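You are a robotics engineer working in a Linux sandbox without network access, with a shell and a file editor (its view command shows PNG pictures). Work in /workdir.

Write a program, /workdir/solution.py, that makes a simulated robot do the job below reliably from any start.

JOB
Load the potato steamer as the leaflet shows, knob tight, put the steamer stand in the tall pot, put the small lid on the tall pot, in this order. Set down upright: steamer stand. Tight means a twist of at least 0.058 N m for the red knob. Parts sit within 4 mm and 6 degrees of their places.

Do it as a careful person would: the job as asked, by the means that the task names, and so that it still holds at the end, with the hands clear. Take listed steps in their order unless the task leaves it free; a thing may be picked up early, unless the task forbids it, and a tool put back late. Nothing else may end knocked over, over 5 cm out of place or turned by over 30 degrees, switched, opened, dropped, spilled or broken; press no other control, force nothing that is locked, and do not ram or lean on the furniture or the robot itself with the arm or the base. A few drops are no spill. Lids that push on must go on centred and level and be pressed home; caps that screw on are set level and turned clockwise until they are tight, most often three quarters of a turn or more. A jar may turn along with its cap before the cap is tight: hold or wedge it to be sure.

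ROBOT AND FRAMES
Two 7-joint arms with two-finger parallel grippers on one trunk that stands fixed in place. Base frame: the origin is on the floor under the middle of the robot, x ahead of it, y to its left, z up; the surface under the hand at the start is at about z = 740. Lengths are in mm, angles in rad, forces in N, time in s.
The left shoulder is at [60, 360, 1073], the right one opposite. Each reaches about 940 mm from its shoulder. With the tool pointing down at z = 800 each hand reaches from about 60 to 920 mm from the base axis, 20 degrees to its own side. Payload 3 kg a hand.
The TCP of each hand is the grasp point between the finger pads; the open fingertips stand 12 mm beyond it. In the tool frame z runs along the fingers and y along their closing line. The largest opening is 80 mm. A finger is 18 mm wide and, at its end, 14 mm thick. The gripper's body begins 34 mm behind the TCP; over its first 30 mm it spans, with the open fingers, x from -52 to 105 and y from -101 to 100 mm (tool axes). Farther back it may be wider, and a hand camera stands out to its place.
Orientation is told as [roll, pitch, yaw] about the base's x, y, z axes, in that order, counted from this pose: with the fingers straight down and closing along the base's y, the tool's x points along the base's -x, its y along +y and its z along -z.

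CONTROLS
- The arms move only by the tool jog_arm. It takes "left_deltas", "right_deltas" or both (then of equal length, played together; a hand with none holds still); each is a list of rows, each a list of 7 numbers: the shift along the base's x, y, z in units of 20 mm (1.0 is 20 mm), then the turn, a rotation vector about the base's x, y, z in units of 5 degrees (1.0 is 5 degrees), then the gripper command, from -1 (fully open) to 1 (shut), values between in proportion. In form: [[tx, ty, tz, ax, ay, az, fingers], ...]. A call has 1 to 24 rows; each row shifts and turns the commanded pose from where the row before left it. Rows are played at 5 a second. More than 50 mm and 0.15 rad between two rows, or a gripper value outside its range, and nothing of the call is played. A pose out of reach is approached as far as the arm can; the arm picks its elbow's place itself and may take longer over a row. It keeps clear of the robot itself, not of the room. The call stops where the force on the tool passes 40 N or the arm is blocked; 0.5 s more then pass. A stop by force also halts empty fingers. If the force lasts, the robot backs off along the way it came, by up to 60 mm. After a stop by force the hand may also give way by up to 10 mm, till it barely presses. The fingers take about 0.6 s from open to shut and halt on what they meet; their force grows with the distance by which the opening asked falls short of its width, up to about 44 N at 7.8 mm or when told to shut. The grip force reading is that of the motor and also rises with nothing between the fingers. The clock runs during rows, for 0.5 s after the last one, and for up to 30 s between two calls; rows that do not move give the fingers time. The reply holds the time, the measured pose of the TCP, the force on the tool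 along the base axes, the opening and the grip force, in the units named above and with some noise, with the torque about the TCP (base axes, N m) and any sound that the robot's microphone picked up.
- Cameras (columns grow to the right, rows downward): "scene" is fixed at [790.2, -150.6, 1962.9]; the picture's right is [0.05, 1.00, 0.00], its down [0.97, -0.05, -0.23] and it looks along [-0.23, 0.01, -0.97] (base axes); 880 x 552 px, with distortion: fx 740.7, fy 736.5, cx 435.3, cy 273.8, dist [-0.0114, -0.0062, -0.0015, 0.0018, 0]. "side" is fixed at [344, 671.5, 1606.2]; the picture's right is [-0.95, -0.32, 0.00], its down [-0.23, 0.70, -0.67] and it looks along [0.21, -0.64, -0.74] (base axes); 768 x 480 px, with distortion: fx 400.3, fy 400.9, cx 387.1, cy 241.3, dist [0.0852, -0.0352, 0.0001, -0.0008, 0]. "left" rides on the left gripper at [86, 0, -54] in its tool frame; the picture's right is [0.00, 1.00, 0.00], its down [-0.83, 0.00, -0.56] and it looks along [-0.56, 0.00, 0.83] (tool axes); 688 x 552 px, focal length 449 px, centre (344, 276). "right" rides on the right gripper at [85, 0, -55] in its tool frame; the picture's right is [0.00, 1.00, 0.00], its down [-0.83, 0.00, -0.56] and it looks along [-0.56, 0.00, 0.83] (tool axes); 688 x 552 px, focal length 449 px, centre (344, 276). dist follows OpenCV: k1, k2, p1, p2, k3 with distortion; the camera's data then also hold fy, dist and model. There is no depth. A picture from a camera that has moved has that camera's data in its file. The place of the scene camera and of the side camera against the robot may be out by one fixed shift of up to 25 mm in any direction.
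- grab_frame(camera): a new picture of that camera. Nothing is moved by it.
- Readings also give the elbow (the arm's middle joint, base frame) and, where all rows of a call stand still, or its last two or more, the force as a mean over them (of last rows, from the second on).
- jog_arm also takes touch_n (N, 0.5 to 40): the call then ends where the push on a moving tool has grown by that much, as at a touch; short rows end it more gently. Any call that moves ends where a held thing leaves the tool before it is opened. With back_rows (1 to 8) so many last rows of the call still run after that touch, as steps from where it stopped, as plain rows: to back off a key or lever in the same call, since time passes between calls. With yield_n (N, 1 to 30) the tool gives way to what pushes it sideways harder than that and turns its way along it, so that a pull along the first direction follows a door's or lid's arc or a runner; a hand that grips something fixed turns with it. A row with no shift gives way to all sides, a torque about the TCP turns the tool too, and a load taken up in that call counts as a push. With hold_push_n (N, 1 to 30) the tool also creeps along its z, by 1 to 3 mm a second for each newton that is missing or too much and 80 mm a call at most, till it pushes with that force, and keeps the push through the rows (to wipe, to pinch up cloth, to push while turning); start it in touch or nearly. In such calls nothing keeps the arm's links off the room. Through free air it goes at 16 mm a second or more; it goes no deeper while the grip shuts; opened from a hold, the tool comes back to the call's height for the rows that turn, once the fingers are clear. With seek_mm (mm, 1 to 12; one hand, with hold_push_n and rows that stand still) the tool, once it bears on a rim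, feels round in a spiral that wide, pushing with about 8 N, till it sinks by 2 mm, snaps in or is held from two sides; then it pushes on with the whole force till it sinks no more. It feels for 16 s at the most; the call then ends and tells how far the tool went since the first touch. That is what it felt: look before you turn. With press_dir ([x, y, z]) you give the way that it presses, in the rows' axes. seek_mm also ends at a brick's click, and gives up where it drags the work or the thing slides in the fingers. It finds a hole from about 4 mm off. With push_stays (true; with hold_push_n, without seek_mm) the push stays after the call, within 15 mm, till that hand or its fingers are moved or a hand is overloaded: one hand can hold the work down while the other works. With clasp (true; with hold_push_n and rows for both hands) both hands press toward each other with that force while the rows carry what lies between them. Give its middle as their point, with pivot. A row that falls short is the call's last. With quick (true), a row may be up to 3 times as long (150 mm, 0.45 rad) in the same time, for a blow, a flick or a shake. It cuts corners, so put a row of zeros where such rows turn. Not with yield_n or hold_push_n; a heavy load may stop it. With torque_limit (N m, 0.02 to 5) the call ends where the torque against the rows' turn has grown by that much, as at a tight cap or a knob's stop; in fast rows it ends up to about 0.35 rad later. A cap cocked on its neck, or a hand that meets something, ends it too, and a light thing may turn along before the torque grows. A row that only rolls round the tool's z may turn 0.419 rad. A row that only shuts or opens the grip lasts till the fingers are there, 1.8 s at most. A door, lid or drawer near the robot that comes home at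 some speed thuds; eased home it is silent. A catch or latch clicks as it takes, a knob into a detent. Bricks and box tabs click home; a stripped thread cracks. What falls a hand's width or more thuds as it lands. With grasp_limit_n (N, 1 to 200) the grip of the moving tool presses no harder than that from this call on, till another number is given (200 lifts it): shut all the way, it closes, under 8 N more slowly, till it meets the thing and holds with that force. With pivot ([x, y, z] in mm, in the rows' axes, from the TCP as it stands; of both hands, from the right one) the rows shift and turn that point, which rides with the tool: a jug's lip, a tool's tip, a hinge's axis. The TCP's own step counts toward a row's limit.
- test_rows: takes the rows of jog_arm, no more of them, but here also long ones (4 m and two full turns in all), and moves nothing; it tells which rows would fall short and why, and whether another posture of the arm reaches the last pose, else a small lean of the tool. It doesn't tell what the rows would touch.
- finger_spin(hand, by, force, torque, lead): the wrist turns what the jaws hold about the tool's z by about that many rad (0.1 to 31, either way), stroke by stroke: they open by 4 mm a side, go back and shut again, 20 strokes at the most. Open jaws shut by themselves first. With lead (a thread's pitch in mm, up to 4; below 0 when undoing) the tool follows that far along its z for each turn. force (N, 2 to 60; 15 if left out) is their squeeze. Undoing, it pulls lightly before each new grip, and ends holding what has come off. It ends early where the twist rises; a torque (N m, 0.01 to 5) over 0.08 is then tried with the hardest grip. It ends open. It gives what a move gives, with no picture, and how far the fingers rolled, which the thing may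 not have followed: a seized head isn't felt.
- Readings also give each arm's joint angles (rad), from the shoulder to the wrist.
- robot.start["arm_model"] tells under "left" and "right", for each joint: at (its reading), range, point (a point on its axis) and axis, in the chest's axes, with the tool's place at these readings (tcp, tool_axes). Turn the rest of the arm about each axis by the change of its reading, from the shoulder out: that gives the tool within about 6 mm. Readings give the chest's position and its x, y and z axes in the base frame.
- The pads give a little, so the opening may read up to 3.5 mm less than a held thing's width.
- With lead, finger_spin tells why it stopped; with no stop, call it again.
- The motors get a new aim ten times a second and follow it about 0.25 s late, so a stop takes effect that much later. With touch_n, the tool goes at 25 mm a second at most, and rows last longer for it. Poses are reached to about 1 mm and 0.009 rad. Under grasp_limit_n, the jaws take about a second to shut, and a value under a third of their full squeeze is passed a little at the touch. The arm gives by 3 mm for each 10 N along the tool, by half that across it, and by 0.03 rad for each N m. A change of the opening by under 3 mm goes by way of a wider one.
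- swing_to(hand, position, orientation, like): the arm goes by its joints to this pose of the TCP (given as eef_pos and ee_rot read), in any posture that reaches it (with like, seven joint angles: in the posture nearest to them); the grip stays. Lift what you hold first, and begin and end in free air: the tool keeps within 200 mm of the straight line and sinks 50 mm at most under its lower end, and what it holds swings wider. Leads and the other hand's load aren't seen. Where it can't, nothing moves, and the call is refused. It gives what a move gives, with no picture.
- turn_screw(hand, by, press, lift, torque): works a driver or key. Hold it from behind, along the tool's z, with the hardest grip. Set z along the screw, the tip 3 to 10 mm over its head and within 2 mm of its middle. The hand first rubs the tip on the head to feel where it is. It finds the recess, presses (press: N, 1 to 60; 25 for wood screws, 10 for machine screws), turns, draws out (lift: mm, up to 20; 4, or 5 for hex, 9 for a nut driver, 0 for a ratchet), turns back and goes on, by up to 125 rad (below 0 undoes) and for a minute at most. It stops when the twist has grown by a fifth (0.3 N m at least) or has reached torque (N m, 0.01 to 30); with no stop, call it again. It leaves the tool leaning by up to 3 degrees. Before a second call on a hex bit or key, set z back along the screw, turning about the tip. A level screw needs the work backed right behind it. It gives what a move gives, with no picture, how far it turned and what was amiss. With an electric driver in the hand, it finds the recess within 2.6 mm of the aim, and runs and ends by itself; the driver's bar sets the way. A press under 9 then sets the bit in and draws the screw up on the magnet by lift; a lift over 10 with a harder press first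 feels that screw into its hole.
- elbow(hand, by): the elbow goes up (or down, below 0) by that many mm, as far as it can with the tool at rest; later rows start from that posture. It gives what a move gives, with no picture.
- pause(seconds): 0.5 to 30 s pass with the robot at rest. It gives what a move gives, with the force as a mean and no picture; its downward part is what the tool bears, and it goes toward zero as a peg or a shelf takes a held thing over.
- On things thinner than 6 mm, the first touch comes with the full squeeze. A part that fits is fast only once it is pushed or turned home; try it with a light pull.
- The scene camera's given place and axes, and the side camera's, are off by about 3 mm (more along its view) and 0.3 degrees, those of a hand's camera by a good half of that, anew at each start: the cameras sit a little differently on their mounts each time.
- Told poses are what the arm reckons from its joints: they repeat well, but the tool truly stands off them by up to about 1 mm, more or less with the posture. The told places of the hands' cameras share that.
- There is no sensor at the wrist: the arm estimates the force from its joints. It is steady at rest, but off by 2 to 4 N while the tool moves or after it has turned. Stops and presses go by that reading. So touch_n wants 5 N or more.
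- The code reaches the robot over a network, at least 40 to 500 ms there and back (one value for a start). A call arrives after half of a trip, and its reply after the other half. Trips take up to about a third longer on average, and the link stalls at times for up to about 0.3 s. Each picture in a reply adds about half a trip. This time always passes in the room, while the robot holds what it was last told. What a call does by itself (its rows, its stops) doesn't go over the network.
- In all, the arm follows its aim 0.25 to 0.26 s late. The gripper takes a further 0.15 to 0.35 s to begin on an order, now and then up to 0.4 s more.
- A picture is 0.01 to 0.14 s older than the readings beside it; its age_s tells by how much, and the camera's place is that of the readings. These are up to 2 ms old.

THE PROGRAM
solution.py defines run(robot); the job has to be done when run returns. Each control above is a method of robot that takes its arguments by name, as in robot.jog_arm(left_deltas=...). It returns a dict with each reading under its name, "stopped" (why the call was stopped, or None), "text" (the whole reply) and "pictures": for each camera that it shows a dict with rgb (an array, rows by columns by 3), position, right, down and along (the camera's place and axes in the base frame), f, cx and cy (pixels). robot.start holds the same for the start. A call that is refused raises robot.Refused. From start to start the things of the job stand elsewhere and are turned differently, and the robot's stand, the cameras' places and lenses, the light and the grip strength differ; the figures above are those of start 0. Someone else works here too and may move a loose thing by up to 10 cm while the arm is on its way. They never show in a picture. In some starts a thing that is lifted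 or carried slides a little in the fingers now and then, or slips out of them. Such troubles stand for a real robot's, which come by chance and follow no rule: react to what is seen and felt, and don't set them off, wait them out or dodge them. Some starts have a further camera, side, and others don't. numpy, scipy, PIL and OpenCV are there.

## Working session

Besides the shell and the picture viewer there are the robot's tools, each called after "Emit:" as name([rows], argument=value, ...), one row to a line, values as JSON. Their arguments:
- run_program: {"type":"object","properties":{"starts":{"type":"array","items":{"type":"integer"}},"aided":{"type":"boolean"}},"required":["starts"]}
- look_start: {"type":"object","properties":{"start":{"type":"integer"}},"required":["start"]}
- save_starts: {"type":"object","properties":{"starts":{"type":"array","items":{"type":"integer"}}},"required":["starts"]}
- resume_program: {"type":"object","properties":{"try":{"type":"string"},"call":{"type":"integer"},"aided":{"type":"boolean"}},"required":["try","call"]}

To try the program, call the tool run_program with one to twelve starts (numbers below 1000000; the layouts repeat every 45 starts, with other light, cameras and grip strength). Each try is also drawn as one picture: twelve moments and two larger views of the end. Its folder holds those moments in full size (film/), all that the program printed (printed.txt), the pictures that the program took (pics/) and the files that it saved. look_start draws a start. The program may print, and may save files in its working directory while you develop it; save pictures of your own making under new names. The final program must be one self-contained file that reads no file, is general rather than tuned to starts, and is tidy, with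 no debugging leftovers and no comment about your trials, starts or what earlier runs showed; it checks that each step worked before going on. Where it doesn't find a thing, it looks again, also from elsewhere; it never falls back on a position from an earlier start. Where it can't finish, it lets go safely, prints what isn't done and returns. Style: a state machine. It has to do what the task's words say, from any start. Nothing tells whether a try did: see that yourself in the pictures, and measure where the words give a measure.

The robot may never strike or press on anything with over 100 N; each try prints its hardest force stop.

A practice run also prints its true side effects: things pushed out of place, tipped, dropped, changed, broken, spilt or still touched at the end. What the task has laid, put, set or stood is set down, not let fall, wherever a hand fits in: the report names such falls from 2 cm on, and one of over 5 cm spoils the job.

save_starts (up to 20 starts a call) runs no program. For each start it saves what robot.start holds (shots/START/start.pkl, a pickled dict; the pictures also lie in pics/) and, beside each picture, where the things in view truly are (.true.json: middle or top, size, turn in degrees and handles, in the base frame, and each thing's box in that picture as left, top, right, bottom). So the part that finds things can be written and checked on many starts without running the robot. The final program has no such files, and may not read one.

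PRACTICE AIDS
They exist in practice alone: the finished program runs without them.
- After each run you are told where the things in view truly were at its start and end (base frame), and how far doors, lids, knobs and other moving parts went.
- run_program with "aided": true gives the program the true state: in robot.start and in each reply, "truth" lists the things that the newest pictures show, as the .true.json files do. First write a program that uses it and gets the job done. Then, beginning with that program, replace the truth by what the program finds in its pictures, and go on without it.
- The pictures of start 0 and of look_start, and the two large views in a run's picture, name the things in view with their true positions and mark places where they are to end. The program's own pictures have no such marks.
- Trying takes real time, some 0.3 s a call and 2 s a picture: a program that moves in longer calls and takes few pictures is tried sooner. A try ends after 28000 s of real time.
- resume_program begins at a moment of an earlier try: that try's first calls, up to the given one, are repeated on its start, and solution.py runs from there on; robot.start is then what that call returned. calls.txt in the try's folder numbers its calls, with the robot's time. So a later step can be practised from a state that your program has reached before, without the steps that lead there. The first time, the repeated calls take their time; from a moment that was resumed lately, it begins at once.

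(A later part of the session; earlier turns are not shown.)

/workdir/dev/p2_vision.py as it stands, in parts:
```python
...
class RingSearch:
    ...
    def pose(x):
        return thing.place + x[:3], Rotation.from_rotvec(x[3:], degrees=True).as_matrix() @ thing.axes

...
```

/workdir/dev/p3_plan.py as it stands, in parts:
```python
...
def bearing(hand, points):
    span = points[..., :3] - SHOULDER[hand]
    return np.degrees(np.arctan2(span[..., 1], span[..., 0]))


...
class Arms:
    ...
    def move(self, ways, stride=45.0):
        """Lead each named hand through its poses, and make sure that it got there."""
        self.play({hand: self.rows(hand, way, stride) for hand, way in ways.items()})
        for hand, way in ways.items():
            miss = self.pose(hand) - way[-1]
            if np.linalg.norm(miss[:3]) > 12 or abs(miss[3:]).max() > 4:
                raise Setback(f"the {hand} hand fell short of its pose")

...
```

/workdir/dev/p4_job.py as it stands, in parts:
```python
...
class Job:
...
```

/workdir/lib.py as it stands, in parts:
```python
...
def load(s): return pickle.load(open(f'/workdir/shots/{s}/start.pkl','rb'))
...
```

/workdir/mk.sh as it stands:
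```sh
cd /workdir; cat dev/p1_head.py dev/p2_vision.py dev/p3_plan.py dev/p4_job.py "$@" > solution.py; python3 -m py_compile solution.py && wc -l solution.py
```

View /workdir/v/a.png

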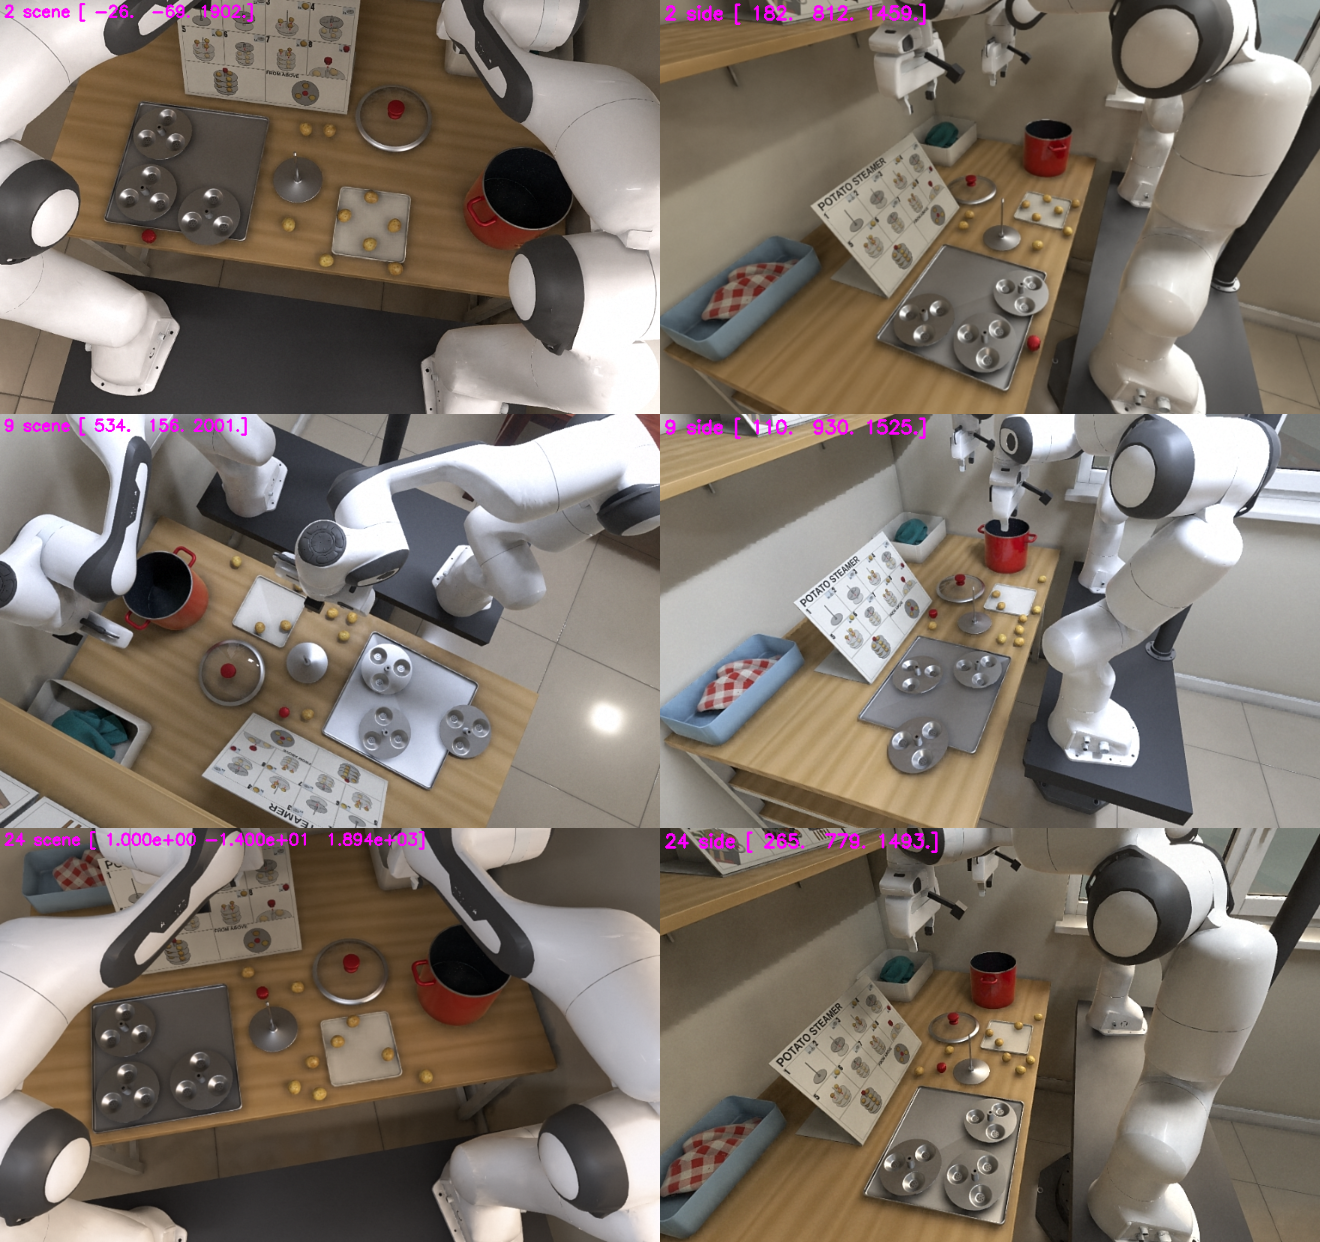

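```bash
cd /workdir && cat > dev/e6.py <<'E'

def run(robot):
    np.set_printoptions(precision=1, suppress=True, linewidth=200)
    j=Job(robot);a=j.arms
    def st(n,h,r=None):
        if r: a.readings.update(r)
        R=a.readings;print(n,h[0],R['t'],a.pose(h).round().astype(int),np.degrees(R[h+'_joint angles']).round().astype(int),(r['text'].split('\n')[0][:90],r['stopped'],[ (k,r[k]) for k in r if not k.startswith(('left_','right_','chest')) and k not in('t','text','stopped','pictures')]) if r else '')
    def mv(h,p):
        try: a.move({h:[np.array(p,float)]})
        except Setback as e: print('X',[str(v)[:80] for k,v in a.readings.items() if 'reach' in k])
        st('mv',h)
    def up(h,by=400):
        try: st('up',h,robot.elbow(hand=h,by=by))
        except robot.Refused as e: print('ref',e)
    def sw(h):
        q=np.array(a.readings[h+'_joint angles']);p=a.pose(h);like=q.copy();b=np.radians(bearing(h,p))
        like[:3]=b,q[1]*np.cos(q[0]-b),0;like[4]=0
        try: st('sw',h,robot.swing_to(hand=h,position=p[:3].tolist(),orientation=a.readings[h+'_ee_rot'],like=like.tolist()))
        except robot.Refused as e: print('ref',e)
    mv('left',[330,560,1200,0,0,30]);mv('right',[400,-100,1000,0,0,0]);mv('right',[323,254,955,0,0,0]);up('right');mv('right',[323,254,955,0,30,150]);up('right');mv('right',[400,-100,1130,0,28,0]);up('right');up('right')
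    mv('right',[380,-350,1300,0,0,0]);up('right');mv('left',[420,100,1000,0,0,0]);mv('left',[417,-190,955,0,25,-100]);up('left');mv('left',[350,-190,955,0,25,-100]);mv('left',[450,60,1000,0,0,60]);mv('left',[450,60,1000,0,0,-220]);up('left')
    up('left',-60);mv('left',[430,370,1130,0,28,0]);up('left');sw('left');mv('left',[560,100,1100,0,0,0]);up('left',-150);mv('left',[350,380,1130,0,0,0]);up('left');sw('left')
E
sh mk.sh dev/e6.py
```

```text
1522 solution.py
```

Emit:
run_program(starts=[2], aided=true)

```text
start 2: the program ran to its end; ended at 81 s after 29 calls; force stops 0; side effects: none; picture: runs/014_start2/film.png
truly, at the start (base frame, mm): steamer stand middle [448.0, 65.0, 819.0], turned -100.0 degrees; steaming plate middle [360.0, 415.0, 765.0], turned -90.0 degrees; scrubbed potato middle [369.0, -59.0, 758.0], turned 145.0 degrees; scrubbed potato middle [308.0, -125.0, 758.0], turned 137.0 degrees; scrubbed potato middle [423.0, -116.0, 758.0], turned 80.0 degrees; steaming plate middle [324.0, 254.0, 765.0], turned -90.0 degrees; scrubbed potato middle [257.0, -32.0, 754.0], turned 97.0 degrees; scrubbed potato middle [260.0, -189.0, 754.0], turned -101.0 degrees; scrubbed potato middle [360.0, -177.0, 758.0], turned -35.0 degrees; steaming plate middle [520.0, 415.0, 765.0], turned -90.0 degrees; scrubbed potato middle [587.0, 6.0, 754.0], turned -2.0 degrees; scrubbed potato middle [583.0, 65.0, 754.0], turned 24.0 degrees; scrubbed potato middle [330.0, 67.0, 754.0], turned -166.0 degrees; red knob middle [254.0, 381.0, 753.0], turned 54.0 degrees; tall pot middle [434.0, -429.0, 824.0], turned -146.0 degrees; small lid middle [650.0, -148.0, 771.0], turned -3.0 degrees
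truly, at the end (base frame, mm): steamer stand middle [448.0, 65.0, 819.0], turned -100.0 degrees; steaming plate middle [360.0, 415.0, 765.0], turned -90.0 degrees; scrubbed potato middle [369.0, -59.0, 758.0], turned 145.0 degrees; scrubbed potato middle [308.0, -125.0, 758.0], turned 137.0 degrees; scrubbed potato middle [423.0, -116.0, 758.0], turned 80.0 degrees; steaming plate middle [324.0, 254.0, 765.0], turned -90.0 degrees; scrubbed potato middle [257.0, -32.0, 754.0], turned 97.0 degrees; scrubbed potato middle [260.0, -189.0, 754.0], turned -101.0 degrees; scrubbed potato middle [360.0, -177.0, 758.0], turned -35.0 degrees; steaming plate middle [520.0, 415.0, 765.0], turned -90.0 degrees; scrubbed potato middle [587.0, 6.0, 754.0], turned -2.0 degrees; scrubbed potato middle [583.0, 65.0, 754.0], turned 24.0 degrees; scrubbed potato middle [330.0, 67.0, 754.0], turned -166.0 degrees; red knob middle [254.0, 381.0, 753.0], turned 54.0 degrees; tall pot middle [434.0, -429.0, 824.0], turned -146.0 degrees; small lid middle [650.0, -148.0, 771.0], turned -3.0 degrees
 795.0]]}])])
sw l 80.5 [ 352  378 1130    0    0    0] [  3 -50  -5 152  -4  78   1] ('t: 80.5', None, [('truth', [{'name': 'steamer stand', 'centre': [448.0, 65.0, 819.0], 'size': [120.0, 120.0, 159.0], 'yaw': -100.0, 'tilt': 0, 'foot_top_z': [740.0, 899.0], 'handles': [[448.0, 65.0, 866.0]]}, {'name': 'steaming plate', 'centre': [360.0, 415.0, 765.0], 'size': [143.0, 145.0, 42.0], 'yaw': -90.0, 'tilt': 0, 'foot_top_z': [744.0, 786.0]}, {'name': 'scrubbed potato', 'centre': [369.0, -59.0, 758.0], 'size': [34.0, 30.0, 28.0], 'yaw': 145.0, 'tilt': 0, 'foot_top_z': [744.0, 772.0]}, {'name': 'scrubbed potato', 'centre': [308.0, -125.0, 758.0], 'size': [34.0, 30.0, 28.0], 'yaw': 137.0, 'tilt': 0, 'foot_top_z':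 [744.0, 772.0]}, {'name': 'scrubbed potato', 'centre': [423.0, -116.0, 758.0], 'size': [34.0, 30.0, 28.0], 'yaw': 80.0, 'tilt': 0, 'foot_top_z': [744.0, 772.0]}, {'name': 'steaming plate', 'centre': [324.0, 254.0, 765.0], 'size': [143.0, 145.0, 42.0], 'yaw': -90.0, 'tilt': 0, 'foot_top_z': [744.0, 786.0]}, {'name': 'scrubbed potato', 'centre': [257.0, -32.0, 754.0], 'size': [34.0, 30.0, 28.0], 'yaw': 97.0, 'tilt': 0, 'foot_top_z': [740.0, 768.0]}, {'name': 'scrubbed potato', 'centre': [260.0, -189.0, 754.0], 'size': [34.0, 30.0, 28.0], 'yaw': -101.0, 'tilt': 15, 'foot_top_z': [735.0, 773.0]}, {'name': 'scrubbed potato', 'centre': [360.0, -177.0, 758.0], 'size': [34.0, 30.0, 28.0], 'yaw': -35.0, 'tilt': 0, 'foot_top_z': [744.0, 772.0]}, {'name': 'steaming plate', 'centre': [520.0, 415.0, 765.0], 'size': [143.0, 145.0, 42.0], 'yaw': -90.0, 'tilt': 0, 'foot_top_z': [744.0, 786.0]}, {'name': 'scrubbed potato', 'centre': [587.0, 6.0, 754.0], 'size': [34.0, 30.0, 28.0], 'yaw': -2.0, 'tilt': 0, 'foot_top_z': [740.0, 768.0]}, {'name': 'scrubbed potato', 'centre': [583.0, 65.0, 754.0], 'size': [34.0, 30.0, 28.0], 'yaw': 24.0, 'tilt': 0, 'foot_top_z': [740.0, 768.0]}, {'name': 'scrubbed potato', 'centre': [330.0, 67.0, 754.0], 'size': [34.0, 30.0, 28.0], 'yaw': -166.0, 'tilt': 0, 'foot_top_z': [740.0, 768.0]}, {'name': 'red knob', 'centre': [254.0, 381.0, 753.0], 'size': [30.0, 30.0, 27.0], 'yaw': 54.0, 'tilt': 0, 'foot_top_z': [740.0, 767.0]}, {'name': 'tall pot', 'centre': [434.0, -429.0, 824.0], 'size': [188.0, 262.0, 168.0], 'yaw': -146.0, 'tilt': 0, 'foot_top_z': [740.0, 908.0]}, {'name': 'small lid', 'centre': [650.0, -148.0, 771.0], 'size': [189.0, 189.0, 63.0], 'yaw': -3.0, 'tilt': 0, 'foot_top_z': [740.0, 803.0], 'handles': [[650.0, -148.0, 795.0]]}])])
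```

```bash
cd /workdir && sed -e "s/('t: .*//; s/  */ /g" runs/014_start2/printed.txt | cut -c1-170
```

```text
mv l 3.4 [ 330 559 1200 0 0 30] [-11 -43 -18 136 -12 85 7] 
mv r 5.5 [ 400 -100 1000 0 0 0] [ 18 -16 19 146 7 49 33] 
mv r 8.2 [324 254 954 0 0 0] [ 41 31 30 97 -18 57 78] 
up r 9.5 [324 254 954 0 0 0] [ 52 28 17 98 -10 55 73] 
mv r 14.2 [323 254 955 0 30 150] [ 50 36 30 90 -48 76 -54] 
up r 15.4 [323 254 955 0 30 150] [ 58 34 21 90 -43 73 -56] 
mv r 19.9 [ 400 -99 1130 0 28 0] [ 31 -8 0 117 14 95 29] 
up r 20.9 [ 400 -99 1129 0 28 0] [ 31 -8 0 117 14 95 29] 
up r 21.9 [ 400 -99 1129 0 28 0] [ 31 -8 0 117 14 95 29] 
mv r 24.0 [ 380 -350 1300 0 0 0] [ 24 -41 -13 121 -9 99 12] 
up r 25.4 [ 380 -350 1300 0 0 0] [ 5 -39 -2 121 -1 98 3] 
mv l 28.4 [ 419 100 1000 0 0 0] [ 16 -13 19 144 6 49 32] 
mv l 32.5 [ 418 -190 955 -1 25 -100] [ 42 41 27 77 -31 89 -26] 
up l 33.7 [ 418 -189 956 -1 25 -100] [ 50 39 16 78 -24 86 -30] 
mv l 34.8 [ 349 -191 955 0 25 -100] [ 52 33 18 88 -23 83 -24] 
mv l 39.7 [ 450 59 1000 -1 0 60] [ 34 -4 4 135 0 49 98] 
mv l 48.3 [ 450 59 999 0 0 -220] [ 40 -4 -3 135 0 49 -183] 
up l 49.2 [ 450 59 999 0 0 -220] [ 40 -4 -3 135 0 49 -183] 
up l 52.0 [ 450 59 999 0 0 -220] [ 124 -35 -82 132 -40 61 -154] 
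mv l 59.0 [ 430 369 1131 0 28 0] [ 50 -21 -45 123 -10 101 12] 
up l 60.2 [ 430 369 1131 0 28 0] [ 41 -19 -37 123 -8 100 8] 
sw l 62.2 [ 431 369 1131 0 28 0] [ 1 -15 -2 123 -1 99 -1] 
mv l 65.0 [ 559 101 1099 0 0 0] [ 13 1 14 113 0 66 28] 
up l 68.3 [ 559 102 1100 0 0 0] [-48 55 102 108 -54 89 63] 
mv l 71.4 [ 351 378 1130 0 0 0] [-108 84 136 147 -46 107 49] 
up l 73.4 [ 352 378 1130 0 0 0] [-159 53 161 152 -15 80 12] 
sw l 80.5 [ 352 378 1130 0 0 0] [ 3 -50 -5 152 -4 78 1] 
```

```bash
cd /workdir && cat > dev/t5.py <<'E'
# things that lie elsewhere in a survey than before
import sys,glob,pickle,numpy as np
for run in sys.argv[1:]:
    known=None;prev=''
    for f in sorted(glob.glob(f'/workdir/runs/{run}/p[0-9]*.pkl')):
        p=pickle.load(open(f,'rb'));T=p['truth'];n=f.split('/')[-1][:-4]
        if known and 'SURVEY' in n and 'SURVEY' not in prev:
            new=lambda A,B:[(t['name'].split()[-1],*map(int,t['centre']),int(t['yaw']),t['tilt']) for t in A if not any(o['name']==t['name'] and np.linalg.norm(np.subtract(o['centre'],t['centre']))<4 for o in B)]
            a=new(T,known)
            if a: print(run,prev,p['read']['t'],new(known,T)[:4],'->',a[:4])
        known=T;prev=n
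E
python3 dev/t5.py $(ls runs | grep '01[23]_')
```

```text
012_start0 p018_TAKE_POTATO 137.2 [('potato', 757, 23, 754, -71, 0)] -> [('potato', 766, 28, 754, -63, 43)]
012_start0 p070_LOWER_STAND 544.5 [('stand', 547, -471, 1020, -172, 1), ('plate', 547, -471, 1065, 133, 1), ('potato', 539, -430, 977, -118, 17), ('potato', 586, -480, 1018, 67, 21)] -> [('stand', 603, 7, 819, -172, 0), ('plate', 603, 7, 865, 133, 0), ('potato', 592, 51, 777, -119, 0), ('potato', 642, -2, 818, 67, 23)]
012_start0 p079_LOWER_STAND 604.7 [('stand', 547, -472, 1019, -172, 0), ('plate', 547, -472, 1064, 133, 0), ('potato', 539, -431, 976, -120, 17), ('potato', 586, -481, 1018, 68, 24)] -> [('stand', 602, 8, 819, -172, 0), ('plate', 602, 8, 865, 134, 0), ('potato', 594, 48, 777, -120, 18), ('potato', 641, -1, 818, 68, 24)]
012_start1 p059_LOWER_STAND 558.5 [('stand', 565, -365, 1020, -51, 1), ('plate', 566, -364, 1065, -99, 1), ('potato', 550, -327, 977, 153, 18), ('potato', 553, -326, 1019, -153, 21)] -> [('stand', 591, 65, 819, -51, 0), ('plate', 592, 65, 865, -99, 0), ('potato', 576, 103, 776, 153, 19), ('potato', 579, 103, 819, -153, 22)]
012_start1 p065_LOWER_STAND 616.7 [('stand', 567, -364, 1020, -50, 1), ('plate', 568, -364, 1065, -98, 1), ('potato', 552, -327, 976, 154, 19), ('potato', 555, -326, 1018, -153, 22)] -> [('stand', 591, 65, 819, -51, 0), ('plate', 592, 64, 865, -99, 0), ('potato', 576, 103, 776, 154, 19), ('potato', 579, 103, 818, -154, 23)]
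012_start1 p071_LOWER_STAND 673.2 [('stand', 567, -364, 1019, -51, 0), ('plate', 568, -365, 1064, -99, 0), ('potato', 552, -327, 976, 154, 19), ('potato', 555, -326, 1018, -154, 23)] -> [('stand', 592, 63, 819, -50, 0), ('plate', 592, 63, 865, -98, 0), ('potato', 576, 101, 777, 154, 19), ('potato', 579, 102, 818, -154, 24)]
012_start1 p077_LOWER_STAND 731.2 [('stand', 568, -363, 1019, -50, 0), ('plate', 568, -363, 1065, -98, 0), ('potato', 552, -326, 976, 153, 19), ('potato', 555, -325, 1018, -155, 25)] -> [('stand', 592, 63, 819, -50, 0), ('plate', 593, 63, 865, -98, 0), ('potato', 577, 101, 776, 154, 19), ('potato', 580, 101, 818, -154, 26)]
012_start1 p083_LOWER_STAND 788.2 [('stand', 566, -363, 1020, -50, 0), ('plate', 566, -363, 1065, -98, 0), ('potato', 550, -326, 977, 153, 19), ('potato', 553, -325, 1019, -154, 26)] -> [('stand', 592, 63, 819, -50, 0), ('plate', 593, 63, 865, -98, 0), ('potato', 576, 101, 777, 153, 17), ('potato', 580, 102, 818, -154, 26)]
012_start4 p041_SEAT_POTATO 347.7 [('potato', 609, 48, 986, -89, 0)] -> [('potato', 439, 29, 754, -69, 0)]
012_start4 p050_SEAT_POTATO 421.0 [('potato', 675, 13, 986, 33, 2)] -> [('potato', 376, 125, 754, -37, 0)]
012_start4 p056_SEAT_POTATO 471.2 [('potato', 675, 13, 986, 23, 1)] -> [('potato', 376, 125, 754, -37, 0)]
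012_start6 p033_TAKE_PLATE 228.5 [('plate', 460, 415, 765, -90, 0)] -> [('plate', 522, 429, 765, -88, 0)]
012_start6 p078_LOWER_STAND 562.3 [('stand', 558, -434, 1020, -159, 0), ('plate', 558, -433, 1065, -100, 0), ('potato', 598, -437, 977, 75, 24), ('potato', 538, -392, 976, 24, 19)] -> [('stand', 554, 50, 819, -159, 0), ('plate', 554, 51, 865, -100, 0), ('potato', 593, 47, 776, 75, 24), ('potato', 534, 93, 777, 24, 19)]
012_start6 p084_LOWER_STAND 612.9 [('stand', 559, -435, 1020, -160, 1), ('plate', 560, -434, 1065, -101, 1), ('potato', 599, -440, 977, 74, 24), ('potato', 540, -393, 976, 24, 20)] -> [('stand', 554, 50, 819, -160, 0), ('plate', 554, 50, 865, -100, 0), ('potato', 594, 46, 776, 74, 24), ('potato', 535, 92, 777, 24, 20)]
012_start6 p090_LOWER_STAND 664.4 [('stand', 559, -435, 1020, -161, 0), ('plate', 559, -434, 1065, -101, 0), ('potato', 598, -439, 977, 73, 24), ('potato', 540, -393, 977, 23, 20)] -> [('stand', 554, 50, 819, -160, 0), ('plate', 554, 51, 865, -101, 0), ('potato', 593, 46, 776, 73, 24), ('potato', 535, 92, 777, 23, 21)]
012_start6 p096_LOWER_STAND 716.6 [('stand', 558, -436, 1020, -161, 0), ('plate', 559, -435, 1065, -101, 0), ('potato', 598, -440, 977, 73, 25), ('potato', 540, -393, 977, 23, 22)] -> [('stand', 554, 49, 819, -161, 0), ('plate', 555, 49, 865, -102, 0), ('potato', 594, 44, 776, 72, 25), ('potato', 536, 92, 776, 23, 22)]
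012_start6 p102_LOWER_STAND 766.8 [('stand', 560, -436, 1019, -161, 1), ('plate', 560, -435, 1065, -102, 1), ('potato', 600, -440, 977, 72, 25), ('potato', 542, -393, 976, 22, 22)] -> [('stand', 555, 50, 819, -162, 0), ('plate', 556, 50, 865, -102, 0), ('potato', 595, 45, 776, 72, 25), ('potato', 537, 93, 776, 22, 22)]
013_start27 p025_SEAT_POTATO 179.5 [('potato', 781, 31, 783, -70, 1)] -> [('potato', 782, 31, 777, -70, 0)]
013_start5 p038_TAKE_PLATE 255.3 [('plate', 761, 387, 765, -178, 0)] -> [('plate', 741, 340, 765, 179, 0)]
013_start9 p011_TAKE_PLATE 59.0 [('plate', 364, 255, 765, -91, 0)] -> [('plate', 354, 301, 765, -93, 0)]
```

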